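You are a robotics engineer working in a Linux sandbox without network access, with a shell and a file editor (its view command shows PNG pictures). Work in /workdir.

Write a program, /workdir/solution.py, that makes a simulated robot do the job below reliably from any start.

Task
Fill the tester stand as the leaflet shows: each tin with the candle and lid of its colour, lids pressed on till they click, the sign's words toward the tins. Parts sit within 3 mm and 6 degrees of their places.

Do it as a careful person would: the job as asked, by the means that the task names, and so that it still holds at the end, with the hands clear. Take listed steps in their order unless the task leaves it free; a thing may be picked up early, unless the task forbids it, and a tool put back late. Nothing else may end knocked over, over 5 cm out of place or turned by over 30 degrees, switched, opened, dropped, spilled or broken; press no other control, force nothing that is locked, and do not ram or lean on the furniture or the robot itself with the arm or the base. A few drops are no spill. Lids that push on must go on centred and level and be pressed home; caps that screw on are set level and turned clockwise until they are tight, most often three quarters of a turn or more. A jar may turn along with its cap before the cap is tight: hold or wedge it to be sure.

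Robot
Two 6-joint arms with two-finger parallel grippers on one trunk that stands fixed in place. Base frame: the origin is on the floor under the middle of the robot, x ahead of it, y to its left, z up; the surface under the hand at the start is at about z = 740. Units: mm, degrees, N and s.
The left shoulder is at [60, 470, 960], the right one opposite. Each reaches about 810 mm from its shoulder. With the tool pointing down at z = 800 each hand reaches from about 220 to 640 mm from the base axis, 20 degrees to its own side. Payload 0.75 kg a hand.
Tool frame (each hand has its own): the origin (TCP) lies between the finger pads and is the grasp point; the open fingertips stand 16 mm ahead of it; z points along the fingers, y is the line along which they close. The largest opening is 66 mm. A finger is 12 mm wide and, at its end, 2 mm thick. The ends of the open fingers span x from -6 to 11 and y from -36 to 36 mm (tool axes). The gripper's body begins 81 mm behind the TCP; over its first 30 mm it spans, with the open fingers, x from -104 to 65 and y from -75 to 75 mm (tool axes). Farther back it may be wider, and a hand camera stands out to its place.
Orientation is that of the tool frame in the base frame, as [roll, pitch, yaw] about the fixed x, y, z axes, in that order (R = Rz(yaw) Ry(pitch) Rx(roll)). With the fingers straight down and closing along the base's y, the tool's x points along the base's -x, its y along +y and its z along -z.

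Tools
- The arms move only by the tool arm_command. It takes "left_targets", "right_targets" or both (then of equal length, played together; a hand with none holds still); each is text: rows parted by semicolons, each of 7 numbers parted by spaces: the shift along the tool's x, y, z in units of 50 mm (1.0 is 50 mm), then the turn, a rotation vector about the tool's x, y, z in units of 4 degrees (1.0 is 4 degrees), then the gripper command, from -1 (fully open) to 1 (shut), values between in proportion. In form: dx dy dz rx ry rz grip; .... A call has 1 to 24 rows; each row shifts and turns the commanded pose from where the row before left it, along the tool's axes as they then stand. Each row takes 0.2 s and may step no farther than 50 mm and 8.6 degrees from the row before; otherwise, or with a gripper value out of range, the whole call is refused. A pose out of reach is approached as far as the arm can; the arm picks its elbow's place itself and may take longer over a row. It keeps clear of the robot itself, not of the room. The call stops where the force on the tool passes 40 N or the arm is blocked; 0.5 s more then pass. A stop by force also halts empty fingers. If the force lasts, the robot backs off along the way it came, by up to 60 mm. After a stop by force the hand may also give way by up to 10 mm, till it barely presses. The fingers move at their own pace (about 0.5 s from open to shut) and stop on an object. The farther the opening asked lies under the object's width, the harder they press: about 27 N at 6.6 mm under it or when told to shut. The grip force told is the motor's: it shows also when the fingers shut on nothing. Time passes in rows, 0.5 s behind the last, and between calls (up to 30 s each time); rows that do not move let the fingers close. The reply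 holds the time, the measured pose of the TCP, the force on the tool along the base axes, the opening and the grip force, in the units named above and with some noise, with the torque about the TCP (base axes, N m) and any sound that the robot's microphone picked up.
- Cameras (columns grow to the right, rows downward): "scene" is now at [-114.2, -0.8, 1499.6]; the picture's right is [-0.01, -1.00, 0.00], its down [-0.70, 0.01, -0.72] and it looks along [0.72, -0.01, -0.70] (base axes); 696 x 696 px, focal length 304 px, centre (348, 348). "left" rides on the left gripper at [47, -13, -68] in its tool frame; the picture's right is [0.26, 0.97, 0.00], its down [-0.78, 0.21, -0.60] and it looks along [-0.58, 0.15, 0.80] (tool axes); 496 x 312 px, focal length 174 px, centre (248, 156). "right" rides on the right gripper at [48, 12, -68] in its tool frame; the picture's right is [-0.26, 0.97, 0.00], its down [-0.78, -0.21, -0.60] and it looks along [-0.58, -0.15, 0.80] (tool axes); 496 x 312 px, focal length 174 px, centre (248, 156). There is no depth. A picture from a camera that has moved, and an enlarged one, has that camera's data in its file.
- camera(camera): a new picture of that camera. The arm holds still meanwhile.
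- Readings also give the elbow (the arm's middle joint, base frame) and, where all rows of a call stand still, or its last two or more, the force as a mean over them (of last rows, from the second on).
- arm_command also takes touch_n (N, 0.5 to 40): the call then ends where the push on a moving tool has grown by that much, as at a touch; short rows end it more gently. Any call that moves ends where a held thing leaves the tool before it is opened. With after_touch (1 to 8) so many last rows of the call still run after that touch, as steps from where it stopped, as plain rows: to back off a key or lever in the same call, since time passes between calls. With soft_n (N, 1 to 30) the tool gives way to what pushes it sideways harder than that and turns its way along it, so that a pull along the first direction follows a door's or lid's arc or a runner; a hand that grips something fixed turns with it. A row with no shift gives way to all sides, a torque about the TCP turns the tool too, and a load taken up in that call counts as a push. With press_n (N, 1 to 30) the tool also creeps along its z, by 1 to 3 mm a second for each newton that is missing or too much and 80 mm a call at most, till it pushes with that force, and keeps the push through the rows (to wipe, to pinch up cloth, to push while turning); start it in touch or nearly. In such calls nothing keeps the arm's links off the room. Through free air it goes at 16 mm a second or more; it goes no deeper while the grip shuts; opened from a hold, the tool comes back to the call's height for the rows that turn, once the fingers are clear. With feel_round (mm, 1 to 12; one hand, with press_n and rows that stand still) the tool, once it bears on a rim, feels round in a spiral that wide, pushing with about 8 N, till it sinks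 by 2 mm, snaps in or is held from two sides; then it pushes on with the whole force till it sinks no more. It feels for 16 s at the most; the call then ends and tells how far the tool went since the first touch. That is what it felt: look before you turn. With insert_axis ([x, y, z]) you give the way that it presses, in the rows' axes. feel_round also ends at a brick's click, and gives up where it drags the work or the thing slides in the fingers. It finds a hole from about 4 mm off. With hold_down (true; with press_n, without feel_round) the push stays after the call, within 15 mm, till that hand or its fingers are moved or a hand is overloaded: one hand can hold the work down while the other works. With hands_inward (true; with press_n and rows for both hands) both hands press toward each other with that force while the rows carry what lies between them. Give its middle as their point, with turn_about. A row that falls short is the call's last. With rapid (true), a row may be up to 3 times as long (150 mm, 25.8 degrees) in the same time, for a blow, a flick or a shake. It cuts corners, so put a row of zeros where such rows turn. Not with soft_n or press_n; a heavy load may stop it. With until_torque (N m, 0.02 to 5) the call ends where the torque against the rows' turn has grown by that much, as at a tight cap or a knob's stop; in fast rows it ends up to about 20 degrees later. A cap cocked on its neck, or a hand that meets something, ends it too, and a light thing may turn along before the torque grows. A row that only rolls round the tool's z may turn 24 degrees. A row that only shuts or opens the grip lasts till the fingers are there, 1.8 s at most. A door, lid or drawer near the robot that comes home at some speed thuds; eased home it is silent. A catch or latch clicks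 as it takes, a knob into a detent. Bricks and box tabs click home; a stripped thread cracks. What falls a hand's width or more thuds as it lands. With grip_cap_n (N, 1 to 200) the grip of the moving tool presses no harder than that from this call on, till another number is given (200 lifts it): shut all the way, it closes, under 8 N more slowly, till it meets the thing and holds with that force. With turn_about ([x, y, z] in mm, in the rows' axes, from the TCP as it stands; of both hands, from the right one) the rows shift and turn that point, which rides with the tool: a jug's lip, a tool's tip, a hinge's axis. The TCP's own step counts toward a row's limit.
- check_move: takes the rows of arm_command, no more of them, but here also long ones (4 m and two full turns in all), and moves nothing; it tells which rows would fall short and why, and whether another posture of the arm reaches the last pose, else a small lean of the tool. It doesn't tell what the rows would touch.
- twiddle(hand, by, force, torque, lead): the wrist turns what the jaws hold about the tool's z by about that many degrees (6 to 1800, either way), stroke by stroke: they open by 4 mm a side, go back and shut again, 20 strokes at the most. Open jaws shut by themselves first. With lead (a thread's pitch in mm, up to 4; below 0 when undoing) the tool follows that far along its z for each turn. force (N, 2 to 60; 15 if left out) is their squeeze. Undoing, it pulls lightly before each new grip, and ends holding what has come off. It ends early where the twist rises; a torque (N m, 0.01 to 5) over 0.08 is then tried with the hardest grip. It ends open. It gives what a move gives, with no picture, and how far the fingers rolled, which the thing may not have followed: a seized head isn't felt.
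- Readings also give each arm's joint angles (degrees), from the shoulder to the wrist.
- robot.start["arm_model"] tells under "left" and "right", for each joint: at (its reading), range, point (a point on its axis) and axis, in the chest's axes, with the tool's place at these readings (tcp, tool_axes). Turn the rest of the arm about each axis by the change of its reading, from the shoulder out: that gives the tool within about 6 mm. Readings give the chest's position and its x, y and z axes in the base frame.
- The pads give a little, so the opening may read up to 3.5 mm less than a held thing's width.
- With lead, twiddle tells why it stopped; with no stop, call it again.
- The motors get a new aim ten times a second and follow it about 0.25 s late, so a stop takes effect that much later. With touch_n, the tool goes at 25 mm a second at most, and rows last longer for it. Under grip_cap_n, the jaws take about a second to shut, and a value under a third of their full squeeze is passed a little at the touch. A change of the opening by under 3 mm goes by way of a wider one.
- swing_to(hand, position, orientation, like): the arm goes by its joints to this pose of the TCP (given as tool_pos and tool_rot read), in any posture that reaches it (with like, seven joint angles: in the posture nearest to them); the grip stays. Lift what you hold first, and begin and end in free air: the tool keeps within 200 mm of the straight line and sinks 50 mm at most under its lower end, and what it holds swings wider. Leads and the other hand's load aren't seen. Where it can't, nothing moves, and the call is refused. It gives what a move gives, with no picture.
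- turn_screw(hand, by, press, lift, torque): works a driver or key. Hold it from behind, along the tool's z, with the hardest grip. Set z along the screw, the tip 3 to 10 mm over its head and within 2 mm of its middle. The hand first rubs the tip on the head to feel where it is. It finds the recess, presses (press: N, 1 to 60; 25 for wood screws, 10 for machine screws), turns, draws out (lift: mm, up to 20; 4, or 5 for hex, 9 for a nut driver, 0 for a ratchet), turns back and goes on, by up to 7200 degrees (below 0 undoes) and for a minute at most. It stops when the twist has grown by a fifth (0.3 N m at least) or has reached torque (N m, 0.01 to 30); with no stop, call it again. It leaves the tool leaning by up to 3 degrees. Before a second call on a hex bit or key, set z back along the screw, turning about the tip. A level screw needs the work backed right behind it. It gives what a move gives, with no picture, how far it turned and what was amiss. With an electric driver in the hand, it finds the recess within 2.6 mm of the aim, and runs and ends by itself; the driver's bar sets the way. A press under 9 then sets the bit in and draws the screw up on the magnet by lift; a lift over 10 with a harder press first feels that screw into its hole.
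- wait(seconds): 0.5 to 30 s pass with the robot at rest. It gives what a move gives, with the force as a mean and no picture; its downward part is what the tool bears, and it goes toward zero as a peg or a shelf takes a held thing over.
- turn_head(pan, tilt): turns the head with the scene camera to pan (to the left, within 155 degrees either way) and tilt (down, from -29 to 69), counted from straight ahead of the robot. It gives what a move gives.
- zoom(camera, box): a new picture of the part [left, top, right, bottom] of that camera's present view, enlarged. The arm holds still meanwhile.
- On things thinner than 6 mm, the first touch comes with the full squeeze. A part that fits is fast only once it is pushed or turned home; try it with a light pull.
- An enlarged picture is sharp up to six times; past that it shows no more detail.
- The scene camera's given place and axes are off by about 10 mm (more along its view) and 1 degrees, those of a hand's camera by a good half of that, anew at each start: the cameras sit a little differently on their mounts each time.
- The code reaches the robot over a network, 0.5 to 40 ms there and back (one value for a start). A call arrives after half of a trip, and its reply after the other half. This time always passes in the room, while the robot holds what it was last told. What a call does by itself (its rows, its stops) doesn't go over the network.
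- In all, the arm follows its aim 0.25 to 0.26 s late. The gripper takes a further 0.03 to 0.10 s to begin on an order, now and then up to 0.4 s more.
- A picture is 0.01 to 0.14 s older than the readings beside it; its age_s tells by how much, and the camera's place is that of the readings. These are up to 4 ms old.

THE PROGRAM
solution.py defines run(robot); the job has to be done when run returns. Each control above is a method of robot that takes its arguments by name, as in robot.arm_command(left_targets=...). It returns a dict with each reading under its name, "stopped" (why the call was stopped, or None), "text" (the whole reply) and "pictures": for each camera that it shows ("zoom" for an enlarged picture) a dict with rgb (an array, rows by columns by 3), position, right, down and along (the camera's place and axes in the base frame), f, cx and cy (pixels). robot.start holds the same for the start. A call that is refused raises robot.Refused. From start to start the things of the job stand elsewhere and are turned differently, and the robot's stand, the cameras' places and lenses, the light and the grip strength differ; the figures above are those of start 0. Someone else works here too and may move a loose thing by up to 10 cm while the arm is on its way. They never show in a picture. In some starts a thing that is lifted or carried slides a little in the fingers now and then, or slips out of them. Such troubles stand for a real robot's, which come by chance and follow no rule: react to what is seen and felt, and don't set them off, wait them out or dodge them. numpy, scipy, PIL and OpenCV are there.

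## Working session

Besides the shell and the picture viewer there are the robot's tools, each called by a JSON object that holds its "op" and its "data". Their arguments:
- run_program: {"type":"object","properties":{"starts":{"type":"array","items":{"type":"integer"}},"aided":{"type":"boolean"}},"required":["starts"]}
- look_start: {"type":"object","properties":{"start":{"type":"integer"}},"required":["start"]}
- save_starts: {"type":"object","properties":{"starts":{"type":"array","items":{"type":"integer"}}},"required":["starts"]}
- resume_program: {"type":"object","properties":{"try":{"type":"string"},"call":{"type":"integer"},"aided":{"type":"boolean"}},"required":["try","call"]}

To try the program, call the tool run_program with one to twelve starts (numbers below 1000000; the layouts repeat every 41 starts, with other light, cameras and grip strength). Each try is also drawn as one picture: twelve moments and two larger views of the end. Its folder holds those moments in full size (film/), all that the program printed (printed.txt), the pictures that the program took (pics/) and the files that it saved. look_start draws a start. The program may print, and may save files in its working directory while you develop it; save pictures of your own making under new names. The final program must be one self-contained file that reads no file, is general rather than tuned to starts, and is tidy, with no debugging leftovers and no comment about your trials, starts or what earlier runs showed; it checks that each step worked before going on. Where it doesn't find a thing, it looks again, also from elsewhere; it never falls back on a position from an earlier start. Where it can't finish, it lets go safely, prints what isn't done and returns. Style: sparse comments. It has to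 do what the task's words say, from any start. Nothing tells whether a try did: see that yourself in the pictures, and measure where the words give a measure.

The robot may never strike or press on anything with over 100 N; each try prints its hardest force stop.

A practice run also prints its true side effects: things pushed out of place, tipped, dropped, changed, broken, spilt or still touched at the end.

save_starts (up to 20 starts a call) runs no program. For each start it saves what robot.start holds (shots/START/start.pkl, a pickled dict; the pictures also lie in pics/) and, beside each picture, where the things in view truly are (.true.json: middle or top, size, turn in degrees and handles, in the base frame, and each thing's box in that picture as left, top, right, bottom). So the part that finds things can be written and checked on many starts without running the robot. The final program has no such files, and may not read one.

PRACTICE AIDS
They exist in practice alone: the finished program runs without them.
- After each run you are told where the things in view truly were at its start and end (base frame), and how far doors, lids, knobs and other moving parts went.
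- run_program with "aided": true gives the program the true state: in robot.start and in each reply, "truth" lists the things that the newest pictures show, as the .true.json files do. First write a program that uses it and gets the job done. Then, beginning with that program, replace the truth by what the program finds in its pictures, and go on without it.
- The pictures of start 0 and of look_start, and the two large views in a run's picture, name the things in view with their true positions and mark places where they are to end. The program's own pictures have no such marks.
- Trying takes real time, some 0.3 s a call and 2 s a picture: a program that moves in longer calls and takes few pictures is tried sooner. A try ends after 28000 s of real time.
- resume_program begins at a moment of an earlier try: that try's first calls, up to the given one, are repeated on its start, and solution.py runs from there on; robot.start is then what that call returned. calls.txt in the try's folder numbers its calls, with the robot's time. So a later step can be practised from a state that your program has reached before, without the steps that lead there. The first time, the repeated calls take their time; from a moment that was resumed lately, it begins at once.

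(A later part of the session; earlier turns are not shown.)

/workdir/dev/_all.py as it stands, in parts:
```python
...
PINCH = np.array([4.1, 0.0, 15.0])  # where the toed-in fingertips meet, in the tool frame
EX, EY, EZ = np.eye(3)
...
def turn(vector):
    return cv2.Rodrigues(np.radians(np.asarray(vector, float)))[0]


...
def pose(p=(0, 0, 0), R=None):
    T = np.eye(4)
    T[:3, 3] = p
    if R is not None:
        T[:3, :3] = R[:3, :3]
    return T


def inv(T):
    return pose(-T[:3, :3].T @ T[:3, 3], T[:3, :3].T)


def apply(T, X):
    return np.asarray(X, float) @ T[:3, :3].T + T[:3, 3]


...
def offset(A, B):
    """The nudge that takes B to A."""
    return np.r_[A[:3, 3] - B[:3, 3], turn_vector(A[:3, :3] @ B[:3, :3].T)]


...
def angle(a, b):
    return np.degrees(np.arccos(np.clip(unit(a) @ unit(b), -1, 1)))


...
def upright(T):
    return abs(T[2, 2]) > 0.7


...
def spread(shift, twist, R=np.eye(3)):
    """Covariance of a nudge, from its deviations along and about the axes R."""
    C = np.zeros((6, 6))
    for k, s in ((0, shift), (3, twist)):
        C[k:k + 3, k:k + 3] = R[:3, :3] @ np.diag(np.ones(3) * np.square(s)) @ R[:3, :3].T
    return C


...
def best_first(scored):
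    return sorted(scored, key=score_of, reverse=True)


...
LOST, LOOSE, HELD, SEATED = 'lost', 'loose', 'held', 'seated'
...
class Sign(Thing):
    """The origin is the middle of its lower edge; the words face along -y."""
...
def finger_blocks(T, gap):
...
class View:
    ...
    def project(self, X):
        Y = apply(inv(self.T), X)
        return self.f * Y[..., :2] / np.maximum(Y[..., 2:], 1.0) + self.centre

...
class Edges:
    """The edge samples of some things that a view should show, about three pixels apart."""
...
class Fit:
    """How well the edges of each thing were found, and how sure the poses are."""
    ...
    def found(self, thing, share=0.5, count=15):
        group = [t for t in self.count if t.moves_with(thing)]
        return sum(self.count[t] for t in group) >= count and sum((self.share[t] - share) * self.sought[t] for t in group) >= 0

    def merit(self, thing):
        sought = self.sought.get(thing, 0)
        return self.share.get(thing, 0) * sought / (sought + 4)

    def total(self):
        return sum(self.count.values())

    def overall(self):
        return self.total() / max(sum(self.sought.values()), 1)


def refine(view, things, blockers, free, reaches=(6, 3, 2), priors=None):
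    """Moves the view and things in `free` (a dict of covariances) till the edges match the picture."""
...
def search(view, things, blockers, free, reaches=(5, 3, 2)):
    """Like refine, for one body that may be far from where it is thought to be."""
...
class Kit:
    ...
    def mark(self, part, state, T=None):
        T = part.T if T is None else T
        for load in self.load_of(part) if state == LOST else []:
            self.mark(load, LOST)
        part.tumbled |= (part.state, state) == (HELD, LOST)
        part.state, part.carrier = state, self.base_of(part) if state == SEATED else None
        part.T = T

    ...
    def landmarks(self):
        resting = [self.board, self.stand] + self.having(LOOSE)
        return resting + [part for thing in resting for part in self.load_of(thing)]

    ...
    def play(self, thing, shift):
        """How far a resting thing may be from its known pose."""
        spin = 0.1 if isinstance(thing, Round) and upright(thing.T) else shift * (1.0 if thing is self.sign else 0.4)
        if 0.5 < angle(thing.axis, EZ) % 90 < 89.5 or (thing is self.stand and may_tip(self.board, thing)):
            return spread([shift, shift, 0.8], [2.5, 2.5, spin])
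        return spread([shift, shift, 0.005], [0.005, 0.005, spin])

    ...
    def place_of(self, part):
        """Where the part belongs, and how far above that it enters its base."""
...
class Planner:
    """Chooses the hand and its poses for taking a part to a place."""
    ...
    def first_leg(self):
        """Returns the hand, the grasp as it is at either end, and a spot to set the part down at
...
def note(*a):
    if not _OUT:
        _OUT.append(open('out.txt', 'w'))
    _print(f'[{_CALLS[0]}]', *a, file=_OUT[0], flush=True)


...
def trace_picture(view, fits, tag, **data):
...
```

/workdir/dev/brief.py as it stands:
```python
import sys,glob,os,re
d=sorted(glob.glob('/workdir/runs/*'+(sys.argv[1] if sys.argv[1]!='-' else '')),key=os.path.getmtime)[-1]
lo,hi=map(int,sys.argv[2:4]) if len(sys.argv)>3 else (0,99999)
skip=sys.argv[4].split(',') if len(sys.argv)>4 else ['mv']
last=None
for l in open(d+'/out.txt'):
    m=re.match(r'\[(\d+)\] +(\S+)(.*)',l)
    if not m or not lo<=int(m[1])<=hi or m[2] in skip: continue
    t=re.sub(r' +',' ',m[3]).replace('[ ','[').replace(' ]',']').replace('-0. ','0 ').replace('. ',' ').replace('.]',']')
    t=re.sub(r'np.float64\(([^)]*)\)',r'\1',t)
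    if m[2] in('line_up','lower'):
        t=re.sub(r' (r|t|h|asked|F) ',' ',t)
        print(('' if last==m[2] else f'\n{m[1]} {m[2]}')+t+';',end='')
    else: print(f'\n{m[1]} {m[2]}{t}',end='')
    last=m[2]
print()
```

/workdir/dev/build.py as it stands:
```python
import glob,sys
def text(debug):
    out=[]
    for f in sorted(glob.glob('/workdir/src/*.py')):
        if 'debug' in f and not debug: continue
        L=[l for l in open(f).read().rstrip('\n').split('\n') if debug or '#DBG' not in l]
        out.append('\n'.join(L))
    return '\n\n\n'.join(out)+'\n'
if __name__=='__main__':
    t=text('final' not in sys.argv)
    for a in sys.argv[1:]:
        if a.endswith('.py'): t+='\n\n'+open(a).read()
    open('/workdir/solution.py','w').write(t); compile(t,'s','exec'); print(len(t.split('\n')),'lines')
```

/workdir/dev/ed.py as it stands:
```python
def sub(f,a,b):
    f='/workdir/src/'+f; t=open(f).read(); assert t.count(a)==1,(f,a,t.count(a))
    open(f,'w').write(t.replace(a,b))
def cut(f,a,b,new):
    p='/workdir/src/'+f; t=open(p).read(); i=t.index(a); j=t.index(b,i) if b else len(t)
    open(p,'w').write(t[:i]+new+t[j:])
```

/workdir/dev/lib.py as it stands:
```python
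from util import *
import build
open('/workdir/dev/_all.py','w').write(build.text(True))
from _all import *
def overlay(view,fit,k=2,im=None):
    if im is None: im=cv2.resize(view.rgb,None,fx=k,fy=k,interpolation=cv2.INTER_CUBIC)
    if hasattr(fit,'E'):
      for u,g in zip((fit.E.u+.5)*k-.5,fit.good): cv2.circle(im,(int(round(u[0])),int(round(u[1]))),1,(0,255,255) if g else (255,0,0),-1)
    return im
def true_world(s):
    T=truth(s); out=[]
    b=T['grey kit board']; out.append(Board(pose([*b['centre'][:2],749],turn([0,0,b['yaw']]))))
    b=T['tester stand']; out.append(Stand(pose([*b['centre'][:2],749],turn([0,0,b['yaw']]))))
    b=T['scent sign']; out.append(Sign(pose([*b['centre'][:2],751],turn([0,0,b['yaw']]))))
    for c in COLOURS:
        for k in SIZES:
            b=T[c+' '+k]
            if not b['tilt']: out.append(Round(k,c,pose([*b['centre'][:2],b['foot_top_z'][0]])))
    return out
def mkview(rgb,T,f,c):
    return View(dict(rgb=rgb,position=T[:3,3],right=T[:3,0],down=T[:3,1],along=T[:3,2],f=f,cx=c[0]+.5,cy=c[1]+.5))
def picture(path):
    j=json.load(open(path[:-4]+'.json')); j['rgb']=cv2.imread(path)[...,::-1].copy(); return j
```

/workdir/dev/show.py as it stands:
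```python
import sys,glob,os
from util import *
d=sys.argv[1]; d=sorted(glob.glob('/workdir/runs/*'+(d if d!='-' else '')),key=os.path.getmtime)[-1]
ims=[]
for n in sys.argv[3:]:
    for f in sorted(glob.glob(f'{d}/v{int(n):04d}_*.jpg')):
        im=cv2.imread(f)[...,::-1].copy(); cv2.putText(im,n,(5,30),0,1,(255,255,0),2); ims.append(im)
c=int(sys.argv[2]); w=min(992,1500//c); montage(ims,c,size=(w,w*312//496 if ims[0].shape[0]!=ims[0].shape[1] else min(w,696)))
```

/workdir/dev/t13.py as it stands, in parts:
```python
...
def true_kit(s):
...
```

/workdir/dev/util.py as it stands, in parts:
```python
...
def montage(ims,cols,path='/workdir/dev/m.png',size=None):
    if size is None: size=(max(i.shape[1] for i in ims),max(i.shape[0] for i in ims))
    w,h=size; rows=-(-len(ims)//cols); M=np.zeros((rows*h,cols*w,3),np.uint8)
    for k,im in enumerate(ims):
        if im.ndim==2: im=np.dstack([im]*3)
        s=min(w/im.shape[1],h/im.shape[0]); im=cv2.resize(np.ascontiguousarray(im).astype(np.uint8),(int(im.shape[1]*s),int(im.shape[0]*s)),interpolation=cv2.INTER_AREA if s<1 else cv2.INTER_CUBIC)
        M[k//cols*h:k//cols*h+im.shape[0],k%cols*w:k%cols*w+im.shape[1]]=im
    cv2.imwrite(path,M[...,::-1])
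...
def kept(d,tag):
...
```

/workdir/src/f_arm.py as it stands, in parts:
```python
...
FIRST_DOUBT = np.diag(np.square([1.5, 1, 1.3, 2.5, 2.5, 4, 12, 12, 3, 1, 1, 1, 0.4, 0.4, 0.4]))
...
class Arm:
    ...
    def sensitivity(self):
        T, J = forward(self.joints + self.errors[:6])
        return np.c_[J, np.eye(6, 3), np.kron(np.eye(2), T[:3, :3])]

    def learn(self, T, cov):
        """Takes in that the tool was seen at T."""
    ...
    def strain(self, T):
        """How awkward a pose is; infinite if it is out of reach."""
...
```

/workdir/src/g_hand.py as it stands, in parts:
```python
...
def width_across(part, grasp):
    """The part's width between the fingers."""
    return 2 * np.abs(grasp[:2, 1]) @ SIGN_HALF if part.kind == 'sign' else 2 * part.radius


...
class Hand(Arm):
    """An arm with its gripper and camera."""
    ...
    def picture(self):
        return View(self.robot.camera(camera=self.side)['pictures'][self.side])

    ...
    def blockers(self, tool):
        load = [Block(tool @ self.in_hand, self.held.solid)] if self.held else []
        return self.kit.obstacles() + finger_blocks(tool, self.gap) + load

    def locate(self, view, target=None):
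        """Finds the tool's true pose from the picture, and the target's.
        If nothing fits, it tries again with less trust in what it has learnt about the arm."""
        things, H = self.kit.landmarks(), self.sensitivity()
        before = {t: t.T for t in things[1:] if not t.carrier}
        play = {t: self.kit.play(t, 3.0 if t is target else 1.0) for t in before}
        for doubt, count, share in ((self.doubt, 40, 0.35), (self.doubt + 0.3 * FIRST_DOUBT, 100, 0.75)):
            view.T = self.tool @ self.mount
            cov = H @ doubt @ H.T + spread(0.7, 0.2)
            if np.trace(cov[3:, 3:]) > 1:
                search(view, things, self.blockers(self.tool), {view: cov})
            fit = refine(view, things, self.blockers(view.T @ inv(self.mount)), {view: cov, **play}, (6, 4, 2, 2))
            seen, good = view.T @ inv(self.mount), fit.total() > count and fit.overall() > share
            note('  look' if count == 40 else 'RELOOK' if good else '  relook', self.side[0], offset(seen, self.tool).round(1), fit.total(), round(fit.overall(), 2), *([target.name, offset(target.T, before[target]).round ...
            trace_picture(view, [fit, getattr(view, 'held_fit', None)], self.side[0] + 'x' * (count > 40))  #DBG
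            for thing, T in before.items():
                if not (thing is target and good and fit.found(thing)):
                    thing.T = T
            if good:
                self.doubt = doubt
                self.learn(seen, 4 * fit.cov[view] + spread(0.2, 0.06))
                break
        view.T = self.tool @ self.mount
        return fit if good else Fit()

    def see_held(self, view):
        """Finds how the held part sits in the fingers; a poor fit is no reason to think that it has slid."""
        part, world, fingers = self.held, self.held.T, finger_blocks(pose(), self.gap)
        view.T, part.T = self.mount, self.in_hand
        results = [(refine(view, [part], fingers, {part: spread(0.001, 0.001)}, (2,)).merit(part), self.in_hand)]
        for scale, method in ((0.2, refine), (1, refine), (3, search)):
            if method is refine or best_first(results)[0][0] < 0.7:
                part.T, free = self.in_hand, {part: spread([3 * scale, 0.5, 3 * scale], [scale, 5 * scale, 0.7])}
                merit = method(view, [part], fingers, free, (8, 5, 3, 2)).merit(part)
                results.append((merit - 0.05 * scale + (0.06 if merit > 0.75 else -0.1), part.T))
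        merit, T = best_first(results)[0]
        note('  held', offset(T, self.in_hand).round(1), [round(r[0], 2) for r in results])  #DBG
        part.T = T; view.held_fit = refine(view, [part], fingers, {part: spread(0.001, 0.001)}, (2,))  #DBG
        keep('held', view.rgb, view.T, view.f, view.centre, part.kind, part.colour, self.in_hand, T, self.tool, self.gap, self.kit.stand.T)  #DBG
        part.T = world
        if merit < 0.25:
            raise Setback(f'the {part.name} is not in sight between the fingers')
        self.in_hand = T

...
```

View /workdir/dev/m.png

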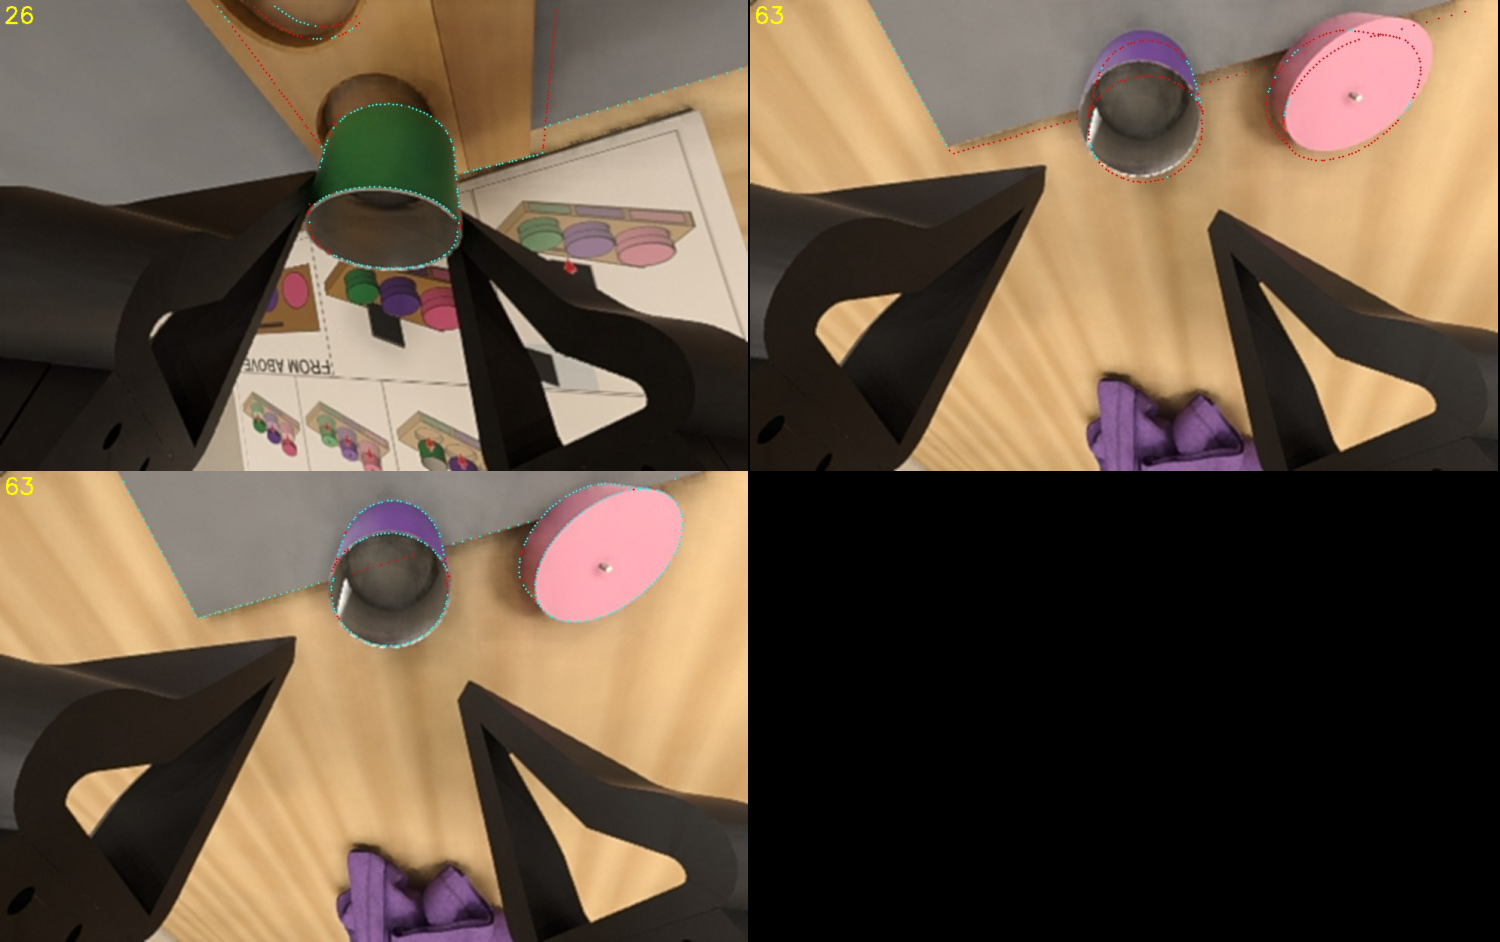

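```bash
cd /workdir/dev; cat > e.py <<'E'
from ed import *
cut('g_hand.py','    def locate(self, view, target=None):','    def see_held(self, view):','''    def match(self, view, target, doubt):
        """Fits the known things to the picture. Returns the fit and the poses of the view and the things."""
        things, H = self.kit.landmarks(), self.sensitivity()
        before = {t: t.T for t in things[1:] if not t.carrier}
        view.T, cov = self.tool @ self.mount, H @ doubt @ H.T + spread(0.7, 0.2)
        if np.trace(cov[3:, 3:]) > 1:
            search(view, things, self.blockers(self.tool), {view: cov})
        free = {view: cov, **{t: self.kit.play(t, 3.0 if t is target else 1.0) for t in before}}
        fit = refine(view, things, self.blockers(view.T @ inv(self.mount)), free, (6, 4, 2, 2))
        note('  look' if doubt is self.doubt else '  relook', self.side[0], offset(view.T @ inv(self.mount), self.tool).round(1), fit.total(), round(fit.overall(), 2), *([target.name, offset(target.T, before[target]).round(1), fit.count.get(target), round(fit.share.get(target, 0), 2)] if target else []))  #DBG
        trace_picture(view, [fit, getattr(view, 'held_fit', None)], self.side[0] + 'x' * (doubt is not self.doubt))  #DBG
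        poses = {body: body.T for body in free}
        for thing, T in before.items():
            thing.T = T
        return fit, poses

    def locate(self, view, target=None):
        """Finds the tool's true pose from the picture, and the target's.
        After a poor fit it tries again, with less trust in what it has learnt about the arm."""
        fit, poses = self.match(view, target, self.doubt)
        if fit.overall() < 0.8:
            doubt = self.doubt + 0.3 * FIRST_DOUBT
            wider_fit, wider_poses = self.match(view, target, doubt)
            if wider_fit.total() > 80 and wider_fit.overall() > max(0.7, fit.overall() + 0.15):
                note('RELOOK')  #DBG
                self.doubt, fit, poses = doubt, wider_fit, wider_poses
        if fit.total() > 40 and fit.overall() > 0.35:
            self.learn(poses[view] @ inv(self.mount), 4 * fit.cov[view] + spread(0.2, 0.06))
        else:
            fit = Fit()
        if fit.found(target):
            target.T = poses[target]
        view.T = self.tool @ self.mount
        return fit

''')
E
python3 e.py; python3 brief.py 037_start102 318 461 mv,line_up,like,survey | cut -c1-170; python3 show.py 037_start102 3 334 344 354 372 422 429
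```

```text
318 look r [-0.3 -0.3 -0.7 -0.2 0 0] 351 0.85 sign [0.1 0.5 0 0 0 -0.5] 62 0.68
318 inspect sign [0 0 0 0 0 0] [0.65, 0.57] z 751.0 tilt 0.0
320 look r [0 0 -0.1 0 0.1 0.1] 318 0.86 sign [0.1 0.3 0 0 0 0] 93 0.85
320 inspect sign [0 -0.1 0 0 0 -0] [0.83, 0.75] z 751.0 tilt 0.0
326 look r [0.5 -0.1 0.1 0 0 -0.1] 222 0.95 sign [0.3 0.9 0 0 0 -0] 102 0.98
326 inspect sign [0 0.2 0 0 0 0] [0.85, 0.77] z 751.0 tilt 0.0
327 gripped 3.1 [-2.12 0 -0.61]
329 held [0.1 -0.1 -0.1 -0.1 -0.1 -0.1] [0.8, 0.85, 0.82]
329 look r [-0.4 -0.1 -0.1 0 0.1 0.1] 183 0.84
329 PUT sign True
332 held [0.1 -0.1 -0.1 0.1 0.1 -0.2] [0.81, 0.87, 0.82]
332 look r [1.2 0.4 -0.5 0.1 0.1 0.1] 292 0.97 stand [0.7 0.4 0 0 0 0] 71 0.96
334 held [0.1 0 -0.1 0.1 0 0] [0.81, 0.87, 0.81]
334 look r [0.4 0.1 -0.2 0 0.1 -0] 229 0.96 stand [0.5 0.1 0 0 0 0.1] 47 0.97
334 askew [-0.37 0.77 -0.27]
337 lower 0.9 -0.6 15.0 12.2 2.9; 2.4 -1.3 14.5 8.7 6.4;
340 !! {'the right tool went since the first touch': [-0.2, -0.8, -2.9]}
341 felt [2.63 -2.14 0] 12.184187468370808
341 lowered 12.2 
344 held [0.2 -0.3 -0.2 0.1 0.1 -0.7] [0.63, 0.87, 0.82]
344 look r [0.4 0 0 0 0 -0] 248 0.94 stand [0 0.3 0 0 0 -0] 63 0.92
344 askew [-0.91 -0.14 0.89]
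348 lower 0.3 -0.5 12.6 9.0 3.8;
350 !! {'the right tool went since the first touch': [-2.3, 1.8, -1.7]}
351 felt [1.04 -0.11 0] 10.467628785043672
351 lowered 10.5 
354 held [2.9 -0.2 -2.8 0.6 1.5 -0.2] [0.66, 0.63, 0.78]
354 look r [0.1 0.1 0.4 0 0 -0] 247 0.95 stand [-0.1 0 0 0 0 0.1] 48 0.96
354 askew [-1.2 1.15 -0.23]
359 lower -0.7 -0.2 11.8 12.2 3.3; 0.9 -1.2 11.4 8.3 0.9; 1.9 -1.6 10.7 4.8 3.7; 1.9 -1.9 10.5 7.1 1.3; 2.5 -1.9 10.6 3.6 0.7; 4.4 -2.8 10.3 0.1 3.4; 3.8 -3.7 10.2 -3.4 3
368 !! {'the right tool went since the first touch': [0.6, 0.7, -1.7]}
369 felt [1.95 -4.26 -0] 8.299958602401375
369 lowered 8.3 
372 held [2.8 0 -2.3 0.1 1.8 -0.2] [0.64, 0.62, 0.79]
372 look r [0.8 0.4 -0.3 0 0.2 0.1] 240 0.85 stand [-0.9 -1.5 0 0 0 0.4] 65 0.95
372 askew [-0.75 1.87 -0.24]
382 SETBACK the sign does not go in
385 PUT sign True
387 held [3.6 0.6 2.1 -0.4 1.9 0.9] [0.49, 0.8, 0.88]
387 look r [-0.6 -0.2 0.1 -0.1 0 0] 273 0.88 stand [-0.4 -0.1 0 0 0 -0] 46 1.0
389 held [3.2 0.2 0.5 -0.2 3.2 0.5] [0.84, 0.89, 0.9]
389 look r [0.5 0.1 0.1 0.1 0 -0] 265 0.9 stand [0.4 0.2 0 0 0 0.2] 41 0.95
389 askew [-0.66 3.31 -0.4]
392 held [0.1 0 0 0 0.2 0.1] [0.92, 0.96, 0.93]
392 look r [-0.4 -0.2 -0.1 -0.1 0 -0] 265 0.89 stand [-0.1 0 0 0 0 -0] 39 0.95
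392 askew [0.11 0.46 -0.33]
404 held [0 -0.1 0 0 0.2 0] [0.85, 0.91, 0.87]
404 look r [-0.5 0 0 0 0 0] 270 0.91 stand [-0.1 -0.2 0 0 0 -0] 39 0.98
404 askew [-0.15 0.26 -0.22]
408 lower 0.0 -0.1 13.7 13.2 0.6; -0.7 0.4 9.0 9.7 -0.4; 0.6 0.3 8.1 5.5 1.7; 0.9 -0.4 5.3 2.0 1.4; 1.6 -1.0 5.1 -1.5 4.5; 1.1 -0.8 4.9 1.5 -4.1; 1.9 -0.9 4.9 -2.0 -0.8; 
418 lowered 4.4 
422 look r [-0.6 0 0 0.1 -0.2 0.1] 215 0.83 stand [-0.6 0.4 0 0 0 -0.8] 38 0.86
422 inspect sign [-6 3.6 -2.5 -13.9 6.6 -4.2] [0.34, 0.15, 0.43] z 756.5 tilt 15.4
422 CHECK sign True [7 -2.5 16]
423 gone sign 0.0
423 SCOUT sign
429 look l [-0.1 0.1 0.4 0.1 -0.1 0.1] 281 0.8 stand [-0.7 0.3 0 0 0 0.6] 88 0.96
429 inspect sign [0 -3.4 5 -7.1 8.3 0.2] [0.17, 0.56, 0.46] z 764.0 tilt 10.9
429 CHECK sign True [3.3 5 11]
429 PICK sign left 35
431 look l [-0.3 0.4 -0.2 -0.2 0 -0.1] 374 0.94 sign [-3.4 -1.2 0.8 0.4 5.3 0] 73 0.95
431 inspect sign [-0.1 0.1 0.1 0 0.1 -0.1] [0.85, 0.05] z 764.9 tilt 15.3
433 look l [-0.1 0.3 0.1 0.1 0 -0.1] 403 0.97 sign [-0.1 0.8 0 0.7 0.3 -0.1] 84 0.99
433 inspect sign [0 0 0 -0.1 0 -0] [0.85, 0.04] z 764.9 tilt 15.3
439 look l [0.4 0.2 0.2 0.1 0.1 0] 313 0.91 sign [0.1 0.9 0.5 0.8 0.4 0.2] 97 1.0
439 inspect sign [0 -0.1 0 -0.1 0 0.1] [0.85, 0.01] z 765.5 tilt 15.4
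440 gripped 54.9 [-0.02 0 -1.54]
442 held [0.5 -0.2 -0.3 0.1 0.2 -0.2] [0.95, 1.0, 0.97]
442 look l [0.3 0 -0.3 0.1 0.1 -0] 288 0.95
442 PUT sign True
444 held [0 0 -0.1 0.1 0.2 -0] [0.94, 0.99, 0.96]
444 look l [-0.3 0 -0.2 0.3 0.1 -0.2] 281 0.96 stand [-0.7 0.2 0 0 0 -0.1] 153 0.95
446 held [0 0 0 0.1 -0.1 0.1] [0.95, 0.99, 0.96]
446 look l [0.4 0.1 0.1 0 0.1 0.1] 270 0.95 stand [0.3 -0.1 0 0 0 0.2] 182 0.96
446 askew [0.01 0.31 -0.16]
450 lower 1.3 -0.5 9.9 9.9 0.9; 0.7 0.1 6.8 6.4 1.4; 1.0 -0.2 3.3 2.9 0.8; 1.0 0.1 -0.2 -0.6 0.5; 2.5 -0.3 -0.4 -4.1 3.8;
455 lowered -0.4 
458 look l [-1.3 -0.6 -0.1 -0.3 -0.5 -0] 322 0.81 stand [-0.1 -0.5 0 0 0 -0.4] 97 0.92
458 inspect sign [0.7 -1.2 -1.4 -2.7 -1 -0.1] [0.64, 0.77] z 757.6 tilt 2.9
458 CHECK sign True [1.4 -1.4 2.9]
```

View /workdir/dev/m.png

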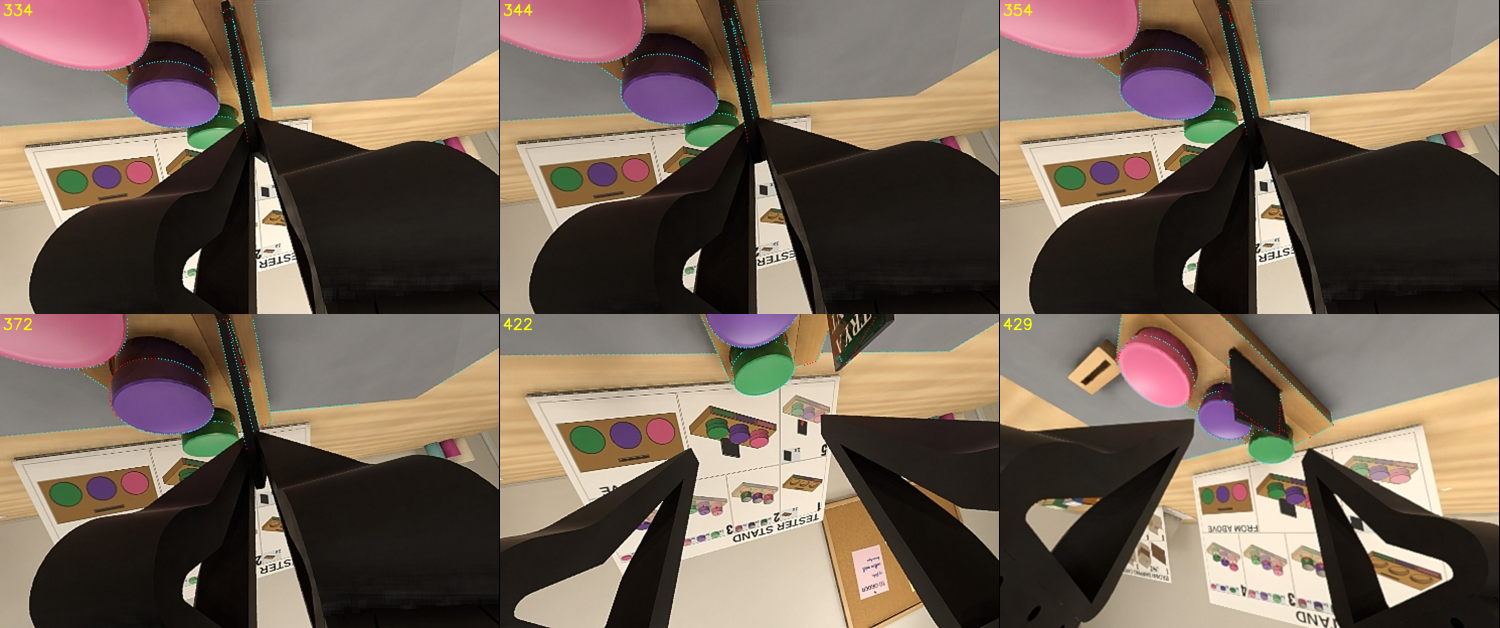

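```bash
cd /workdir/dev; cat > t35.py <<'E'
import glob,re,sys,numpy as np
out=[]
for f in sorted(sum([glob.glob(f'/workdir/runs/{r}_start*/out.txt') for r in sys.argv[1:]],[])):
    cur=None; name=None
    for l in open(f):
        if m:=re.search(r'PICK (.*) (left|right) (\d+)',l): lean=int(m[3]); name=m[1]; cur=None
        if name!='sign': continue
        if m:=re.search(r'gripped (\S+)',l): gap=float(m[1])
        if m:=re.search(r'PUT (.*) (True|False)',l): cur=[gap>20,lean,f.split('/')[-2].replace('start',''),m[2][0],'']; out.append(cur)
        if cur:
            if 'askew' in l: cur[-1]+='a'
            if '  felt' in l: cur[-1]+='f'
            if 'SETBACK' in l: cur[-1]+='!'
for w in (0,1):
    print('EDGE' if w else 'FACE',' | '.join(' '.join(map(str,o[1:])) for o in sorted(out) if o[0]==w))
E
python3 t35.py '02[0-9]' '03[0-9]'
```

```text
FACE 10 025_20 F af | 10 026_11 T a | 10 026_23 T a | 10 029_12 T a!!!!!!!!!!!!!!!! | 10 034_25 T a | 10 034_53 T a | 10 036_52 T a | 10 036_61 F af | 10 036_64 T a | 10 037_102 F a | 10 037_143 F a | 10 037_25 T a | 10 037_52 T a | 10 037_61 F a | 10 037_66 T a | 17 029_18 T af | 24 026_28 T a | 24 026_9 T a | 24 029_13 T a | 24 029_14 T af | 24 029_15 T a | 24 029_17 T af | 24 029_17 T af | 24 033_42 T aa | 24 034_21 T a | 24 036_50 T a | 30 033_45 T a | 30 034_22 T a | 30 036_46 T a | 35 034_19 T af | 35 034_26 T a | 35 037_67 T a | 40 025_20 T af | 40 026_16 T aa | 40 029_15 T af | 40 029_17 T af | 40 029_17 T af | 40 036_57 T af | 40 036_61 T a | 40 037_102 T aaa | 40 037_102 T afafafa! | 40 037_143 T af | 40 037_61 T a | 45 025_0 T a | 45 036_43 T a | 50 036_44 T af | 55 026_24 T af
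EDGE 24 029_8 T a | 24 034_27 T a | 24 034_30 T aaa | 35 037_102 T a | 45 025_24 F !!!!!!!! | 45 025_24 F a | 45 025_24 F aaaa!!!!!!!! | 45 025_24 F aaaa!!!!!!!! | 45 025_24 F af | 45 025_24 F af | 45 025_24 F afaafaf! | 45 025_3 T af | 50 026_29 T af | 50 033_47 T af | 50 036_70 T a | 50 037_70 T a | 55 026_10 T af | 55 036_51 T a
```

```bash
cd /workdir/dev; grep -h "mount" ../runs/037_start102/out.txt; cat > t36.py <<'E'
from t13 import *
H=[Hand(R,'left'),Hand(R,'right')]
for s in range(int(sys.argv[1]),31,2):
    out=[]
    for pen in ((0,1),(3,0),(30,0)):
        K=true_kit(s)
        for p in K.parts[:-1]: K.mark(p,SEATED,K.place_of(p)[0])
        p=K.sign; goal=K.place_of(p)[0]; o=''
        for i in range(3):
            P=Planner(K,H,p); P.holds=[(h,g,pen[int(width_across(p,g)>20)]) for h,g,_ in P.holds]
            h,a,b,place=P.first_leg(); place=goal if place is None else place; st=(h.strain(p.T@a),h.strain(place@b)); p.T=place
            o+=h.side[0].upper()+'%d'%round(angle(a[:3,2],-EZ))+('w' if width_across(p,a)>20 else '')+('' if upright(place) else '_')+'(%.0f,%.0f)'%st
            if place is goal: break
        out.append(o.ljust(22))
    print(s,' '.join(out),flush=True)
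E
python3 build.py; (python3 t36.py 0 > a.txt & sleep 3; python3 t36.py 1 > b.txt; wait); sort -n a.txt b.txt
```

```text
[11] mount [-0.63 -1.06 -4.18 -0.41  0.39 -0.05] 1.0
[11] mount [-0.85 -1.19 -3.83 -0.46  0.5  -0.12] 1.0
[116] mount [-3.11 -4.07  3.26 -0.15 -0.08  0.27] 0.97
[116] mount [-3.13 -3.99  3.45 -0.11 -0.1   0.3 ] 1.0
1955 lines
0 R40(1,1)               R35w(1,0)              R35w(1,0)             
1 R24(1,0)               R30w(1,1)              R30w(1,1)             
2 L45(1,1)               R55w(2,2)              R55w(2,2)             
3 R55(1,2)               R45w(2,2)              R45w(2,2)             
4 L35(0,0)               L35(0,0)               L55w(5,1)             
5 R35(1,1)               R35w(1,1)              R35w(1,1)             
6 R35(1,0)               R35(1,0)               R50w_(1,0)L45w(0,1)   
7 L35(0,1)               R24w(0,0)              R24w(0,0)             
8 R24w(1,0)              R24w(1,0)              R24w(1,0)             
9 L24(1,2)               L24(1,2)               R10w(0,1)L45w(2,1)    
10 R60(2,3)               R55w(2,2)              R55w(2,2)             
11 R10(1,0)               R10w(0,0)              R10w(0,0)             
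12 R10(1,0)               R0w(0,1)               R0w(0,1)              
13 R24(1,0)               R24(1,0)               R35w_(0,1)L45w(1,1)   
14 R24(1,0)               R24(1,0)               R35w_(0,1)L45w(1,2)   
15 L40(0,1)               R50w(2,2)              R50w(2,2)             
16 L40(0,0)               L55w(3,1)              L55w(3,1)             
17 R24(0,0)               R30w(1,1)              R30w(1,1)             
18 R17(1,0)               R10w(2,0)              R10w(2,0)             
19 R35(1,1)               R35w(1,1)              R35w(1,1)             
20 R10(0,1)R40(1,0)       R10w(0,1)R40(1,0)      R10w(1,0)R45w_(1,1)L45w(0,1)
21 R24(1,0)               R24w(1,0)              R24w(1,0)             
22 L30(1,1)               L30(1,1)               R10w(0,1)L55w(5,2)    
23 R10(0,0)               R10w(0,0)              R10w(0,0)             
24 L55(4,2)               L55(4,2)               R55w_(1,0)L50w(0,1)   
25 R10(0,0)               R10w(0,0)              R10w(0,0)             
26 R35(1,0)               R40w(2,1)              R40w(2,1)             
27 R24w(1,0)              R24w(1,0)              R24w(1,0)             
28 R24(1,0)               R17w(0,0)              R17w(0,0)             
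29 R50w(2,2)              R50w(2,2)              R50w(2,2)             
30 R24w(0,0)              R24w(0,0)              R24w(0,0)             
```

```bash
cd /workdir/dev; cat > t37.py <<'E'
from lib import *
rows=[r for r in kept(sys.argv[1],'held') if r[5]=='sign' and int(sys.argv[2])<=r[0]<=int(sys.argv[3])]
ims=[]; T0=rows[0][7]
def pv(T):
    x=offset(T,T0); p=apply(T@inv(T0),PINCH)-PINCH; return np.r_[p,x[3:]].round(1)
for n,rgb,VT,f,c,kind,col,ih,T,tool,gap,st in rows:
    v=mkview(rgb,VT,f,c); part=Sign(T); fb=finger_blocks(pose(),gap)
    res=[]
    for a in range(-30,31,3):
        part.T=pose(PINCH,turn(a*EY))@pose(-PINCH)@T0
        A=np.eye(6); A[:3,3:]=np.radians(np.cross(np.eye(3),part.p-PINCH)).T
        fit=refine(v,[part],fb,{part:A@spread([1.5,.5,1.5],[1,4,.7])@A.T},(8,5,3,2)); res.append((fit.merit(part),part.T,fit))
    b=best_first(res)[0]
    print(n,'was',pv(T),'best',pv(b[1]),' '.join('%d:%.0f'%(pv(r[1])[4],100*r[0]) for r in res))
    if n in map(int,sys.argv[4:]):
        v.rgb=(255*(rgb/255)**.45).astype(np.uint8)
        ims+=[overlay(v,None,4)[:800,840:1120],overlay(v,b[2],4)[:800,840:1120]]
if ims: montage(ims,6)
E
python3 t37.py 037_start102 329 404 334 354 404
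```

```text
329 was [ 0.2 -0.  -0.1 -0.1 -0.1 -0.1] best [ 0.3 -0.3  2.3 -1.1 12.7  1.2] -22:63 -17:77 -14:74 -12:76 -10:77 -7:79 -6:79 -3:80 -1:81 0:80 1:80 3:82 4:83 6:86 7:85 8:85 9:86 10:89 11:90 12:92 14:92
332 was [ 0.2  0.  -0.2  0.   0.  -0.4] best [ 0.8 -0.2  1.8 -1.5 19.5  1.8] -20:76 -17:72 -14:72 -11:73 -7:80 -5:80 -3:80 -1:79 0:81 1:79 2:81 3:83 5:80 6:81 7:82 8:82 9:82 12:83 15:84 17:82 19:86
334 was [ 0.3  0.  -0.2  0.1  0.  -0.4] best [ 0.2 -0.2  1.9 -1.2 16.   1.2] -21:65 -17:77 -14:73 -11:74 -7:79 -5:80 -3:80 -2:80 0:80 0:80 2:80 3:81 4:80 7:80 8:81 10:83 12:87 13:88 14:90 16:93 17:91
344 was [ 0.5  0.1 -0.4  0.2  0.1 -1.1] best [ 0.5 -0.1  1.3 -1.6 21.6  1.1] -24:52 -20:54 -16:59 -11:71 -7:71 -4:73 -1:80 0:81 2:82 4:81 5:82 6:82 8:81 9:79 10:81 12:81 13:80 14:81 16:82 20:81 21:83
354 was [ 2.2  0.4 -2.5  0.7  1.6 -1.3] best [-0.2 -0.2  0.4 -0.3 19.6  0.9] -28:32 -24:30 -17:55 -12:58 -5:77 -2:72 0:74 1:73 3:77 7:77 10:87 13:86 14:88 15:87 15:88 16:87 17:86 18:88 18:90 19:92 20:90
372 was [ 3.5  0.5 -4.   0.8  3.4 -1.5] best [ 0.4 -0.2 -0.1 -0.5 23.   0.8] -30:22 -27:30 -21:27 -15:50 -12:50 -3:66 1:70 3:71 5:75 7:76 9:80 11:87 14:84 16:89 18:92 19:92 20:93 21:95 22:95 23:96 24:95
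387 was [ 5.6  0.3 -1.   0.3  5.3 -0.6] best [-0.4 -0.3  0.3 -0.3 17.   0.8] -28:32 -26:29 -22:35 -9:72 -6:69 -3:72 0:74 5:76 8:86 9:87 10:88 11:86 12:88 12:88 13:88 14:88 14:88 15:89 16:90 17:92 18:91
389 was [ 6.3  0.1  1.1  0.1  8.6 -0.1] best [ 0.5 -0.3  0.9 -0.5 19.8  1.1] -29:31 -26:31 -16:58 -10:74 -6:67 -2:74 0:78 1:83 4:84 6:82 8:82 10:84 12:89 13:91 15:90 15:90 16:92 17:92 18:92 19:94 19:95
392 was [ 6.3  0.1  1.2  0.1  8.8 -0. ] best [ 0.6 -0.3  1.  -0.5 20.   1.1] -28:32 -27:30 -16:56 -10:73 -6:70 -2:78 0:81 2:83 4:84 6:83 8:85 10:83 11:88 12:89 13:88 14:91 16:93 17:93 18:95 19:94 20:96
404 was [6.2 0.  1.4 0.1 9.  0. ] best [ 0.9 -0.3  0.9 -0.6 20.3  1.2] -29:32 -26:30 -16:56 -10:72 -5:72 -2:77 0:81 2:83 4:84 6:83 7:85 9:84 10:84 11:85 12:86 13:87 14:87 17:88 19:93 20:94 21:94
```

View /workdir/dev/m.png

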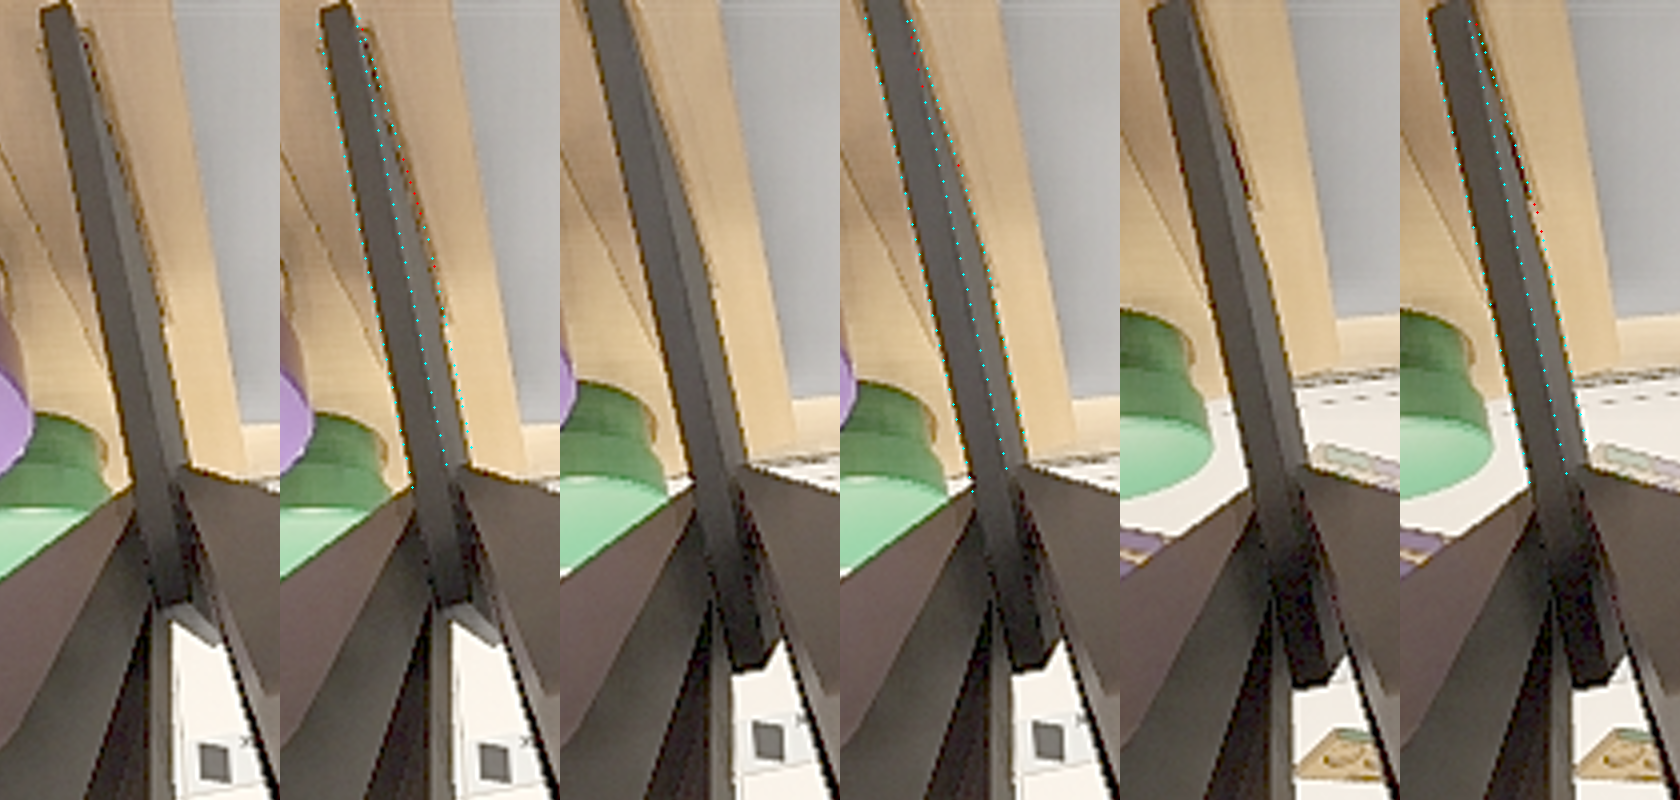

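```bash
cd /workdir/dev; cat > t38.py <<'E'
import glob,re,sys,numpy as np
out=[]
for f in sorted(sum([glob.glob(f'/workdir/runs/{r}_start*/out.txt') for r in sys.argv[1:]],[])):
    cur=None; name=None
    for l in open(f):
        if m:=re.search(r'PICK (.*) (left|right) (\d+)',l): name=m[1]; cur=[int(m[3]),f.split('/')[-2].replace('start',''),m[2][0]]; done=False
        if name!='sign' or done: continue
        if m:=re.search(r' look .* sign \[(.*?)\]',l): y=float(m[1].split()[1])
        if m:=re.search(r'inspect sign \[(.*?)\]',l): cur.append('%.1f'%(y+float(m[1].split()[1])))
        if m:=re.search(r'gripped (\S+)',l):
            if float(m[1])<20: out.append(cur)
        if m:=re.search(r'held \[(.*?)\]',l):
            a=np.array(m[1].split(),float)
            if np.abs(a[[0,2,4]]).max()>.45: cur.append('h(%.1f %.1f %.1f)'%tuple(a[[0,2,4]]))
        if m:=re.search(r'lower r (\S+) t (\S+) h (\S+)',l): last=m.groups()
        if '  felt' in l: cur.append('F@%s,%s,%s'%last)
        if 'lowered' in l: done=True
for o in sorted(out):
    if o[0]>20: print(*o)
E
python3 t38.py '02[5-9]' '03[0-9]'
```

```text
24 026_28 r -0.5 0.4 0.7
24 026_9 l 0.0 -0.4 -0.2 h(1.3 0.1 4.9)
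24 028_1 r 0.4 -0.3 0.2 h(-0.3 0.1 0.5)
24 029_13 r -1.7 0.0 -0.2 h(-0.0 0.1 0.7) h(-0.1 0.0 0.5)
24 029_14 r 0.3 -0.5 0.2 F@0.4,0.0,10.1
24 029_15 l 1.2 -1.1 -0.5 h(2.5 -0.8 1.5)
24 029_17 r -0.2 0.2 1.0 h(-1.1 0.9 1.4) F@2.5,-0.8,12.9
24 029_17 r -1.6 1.0 0.8 h(0.3 -0.1 0.7) F@2.5,-0.9,10.4
24 033_42 r -0.9 0.3 0.1 h(-0.4 0.1 1.1) h(0.4 1.3 1.9)
24 034_21 r -1.6 0.8 0.3 h(-0.6 0.1 -0.3)
24 036_50 l 0.6 -0.9 -0.2
30 033_45 l -1.1 0.2 -0.4 h(-0.6 1.7 1.4)
30 033_47 r 2.1 -0.2 0.4 h(0.5 -0.4 -0.6) -6.4
30 034_22 l -0.8 -0.5 -0.7
30 036_46 r -0.2 0.4 -0.1
35 028_4 l 0.1 -0.5 -1.3
35 028_6 r -0.2 0.0 2.0
35 028_7 l -0.6 -0.5 -1.4 h(3.5 3.1 2.2)
35 033_48 l 0.0 -0.5 -1.6 -1.1
35 034_19 r -0.2 0.3 1.6 F@2.8,0.5,14.0
35 034_26 r -0.1 0.0 -1.3 h(0.4 1.5 2.2)
35 037_67 r -1.7 -0.4 0.1 h(-0.7 0.1 0.7)
40 025_20 r -0.0 1.4 0.8 h(-0.2 0.0 0.6) F@0.3,-0.2,13.9
40 026_16 l -1.1 -0.3 -1.5
40 029_15 l -0.4 -1.0 -4.7 F@2.9,-1.9,13.1
40 029_17 r -0.2 -0.1 0.2 F@1.7,0.5,9.4
40 029_17 r 0.0 -0.3 0.3 h(0.6 -0.1 -0.6) F@1.8,0.7,9.5
40 036_57 l -1.0 -0.5 -3.0 F@3.2,-0.3,12.6
40 036_61 r -0.6 -0.5 1.4 h(0.6 1.5 -0.5)
40 037_102 r 0.5 0.2 1.1 F@2.4,-1.3,14.5
40 037_143 r 0.6 0.7 0.9 F@1.3,-0.3,11.8
40 037_61 r 1.1 0.4 0.9 h(-0.1 3.1 -2.6)
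45 025_0 r 0.6 0.8 0.4 h(0.1 -0.0 -0.5)
45 036_43 l -0.7 -0.8 -3.6
50 036_44 r 1.1 1.3 1.5 F@2.0,2.4,11.7
55 026_24 l 0.3 -4.4 0.3 h(2.4 1.3 0.7) F@1.0,-1.6,10.0
```

```bash
cd /workdir/dev; cat > t39.py <<'E'
from lib import *
ims=[]
for d in ('036_start57','036_start43','034_start19'):
    rows=[r for r in kept(d,'inspect') if r[5]=='sign' and r[7]==LOOSE][-3:]
    for k in (0,2):
        n,rgb,VT,f,c,kind,col,state,T,tool,gap,st=rows[k]
        v=mkview(rgb,VT,f,c); v.rgb=(255*(rgb/255)**.5).astype(np.uint8); im=overlay(v,None,4)
        for TT,colr in ((rows[0][8],(0,255,0)),(T,(255,0,0)))[:1+(k>0)]:
            E=Edges(v,[Sign(TT)],finger_blocks(tool,gap))
            for u in (E.u+.5)*4-.5: cv2.circle(im,(int(round(u[0])),int(round(u[1]))),1,colr,-1)
        u=v.project(apply(T,Sign.points))*4; x=int(u[:,0].mean()); 
        ims.append(im[:900,x-140:x+140])
montage(ims,6)
E
python3 t39.py
```

```text
(no output)
```

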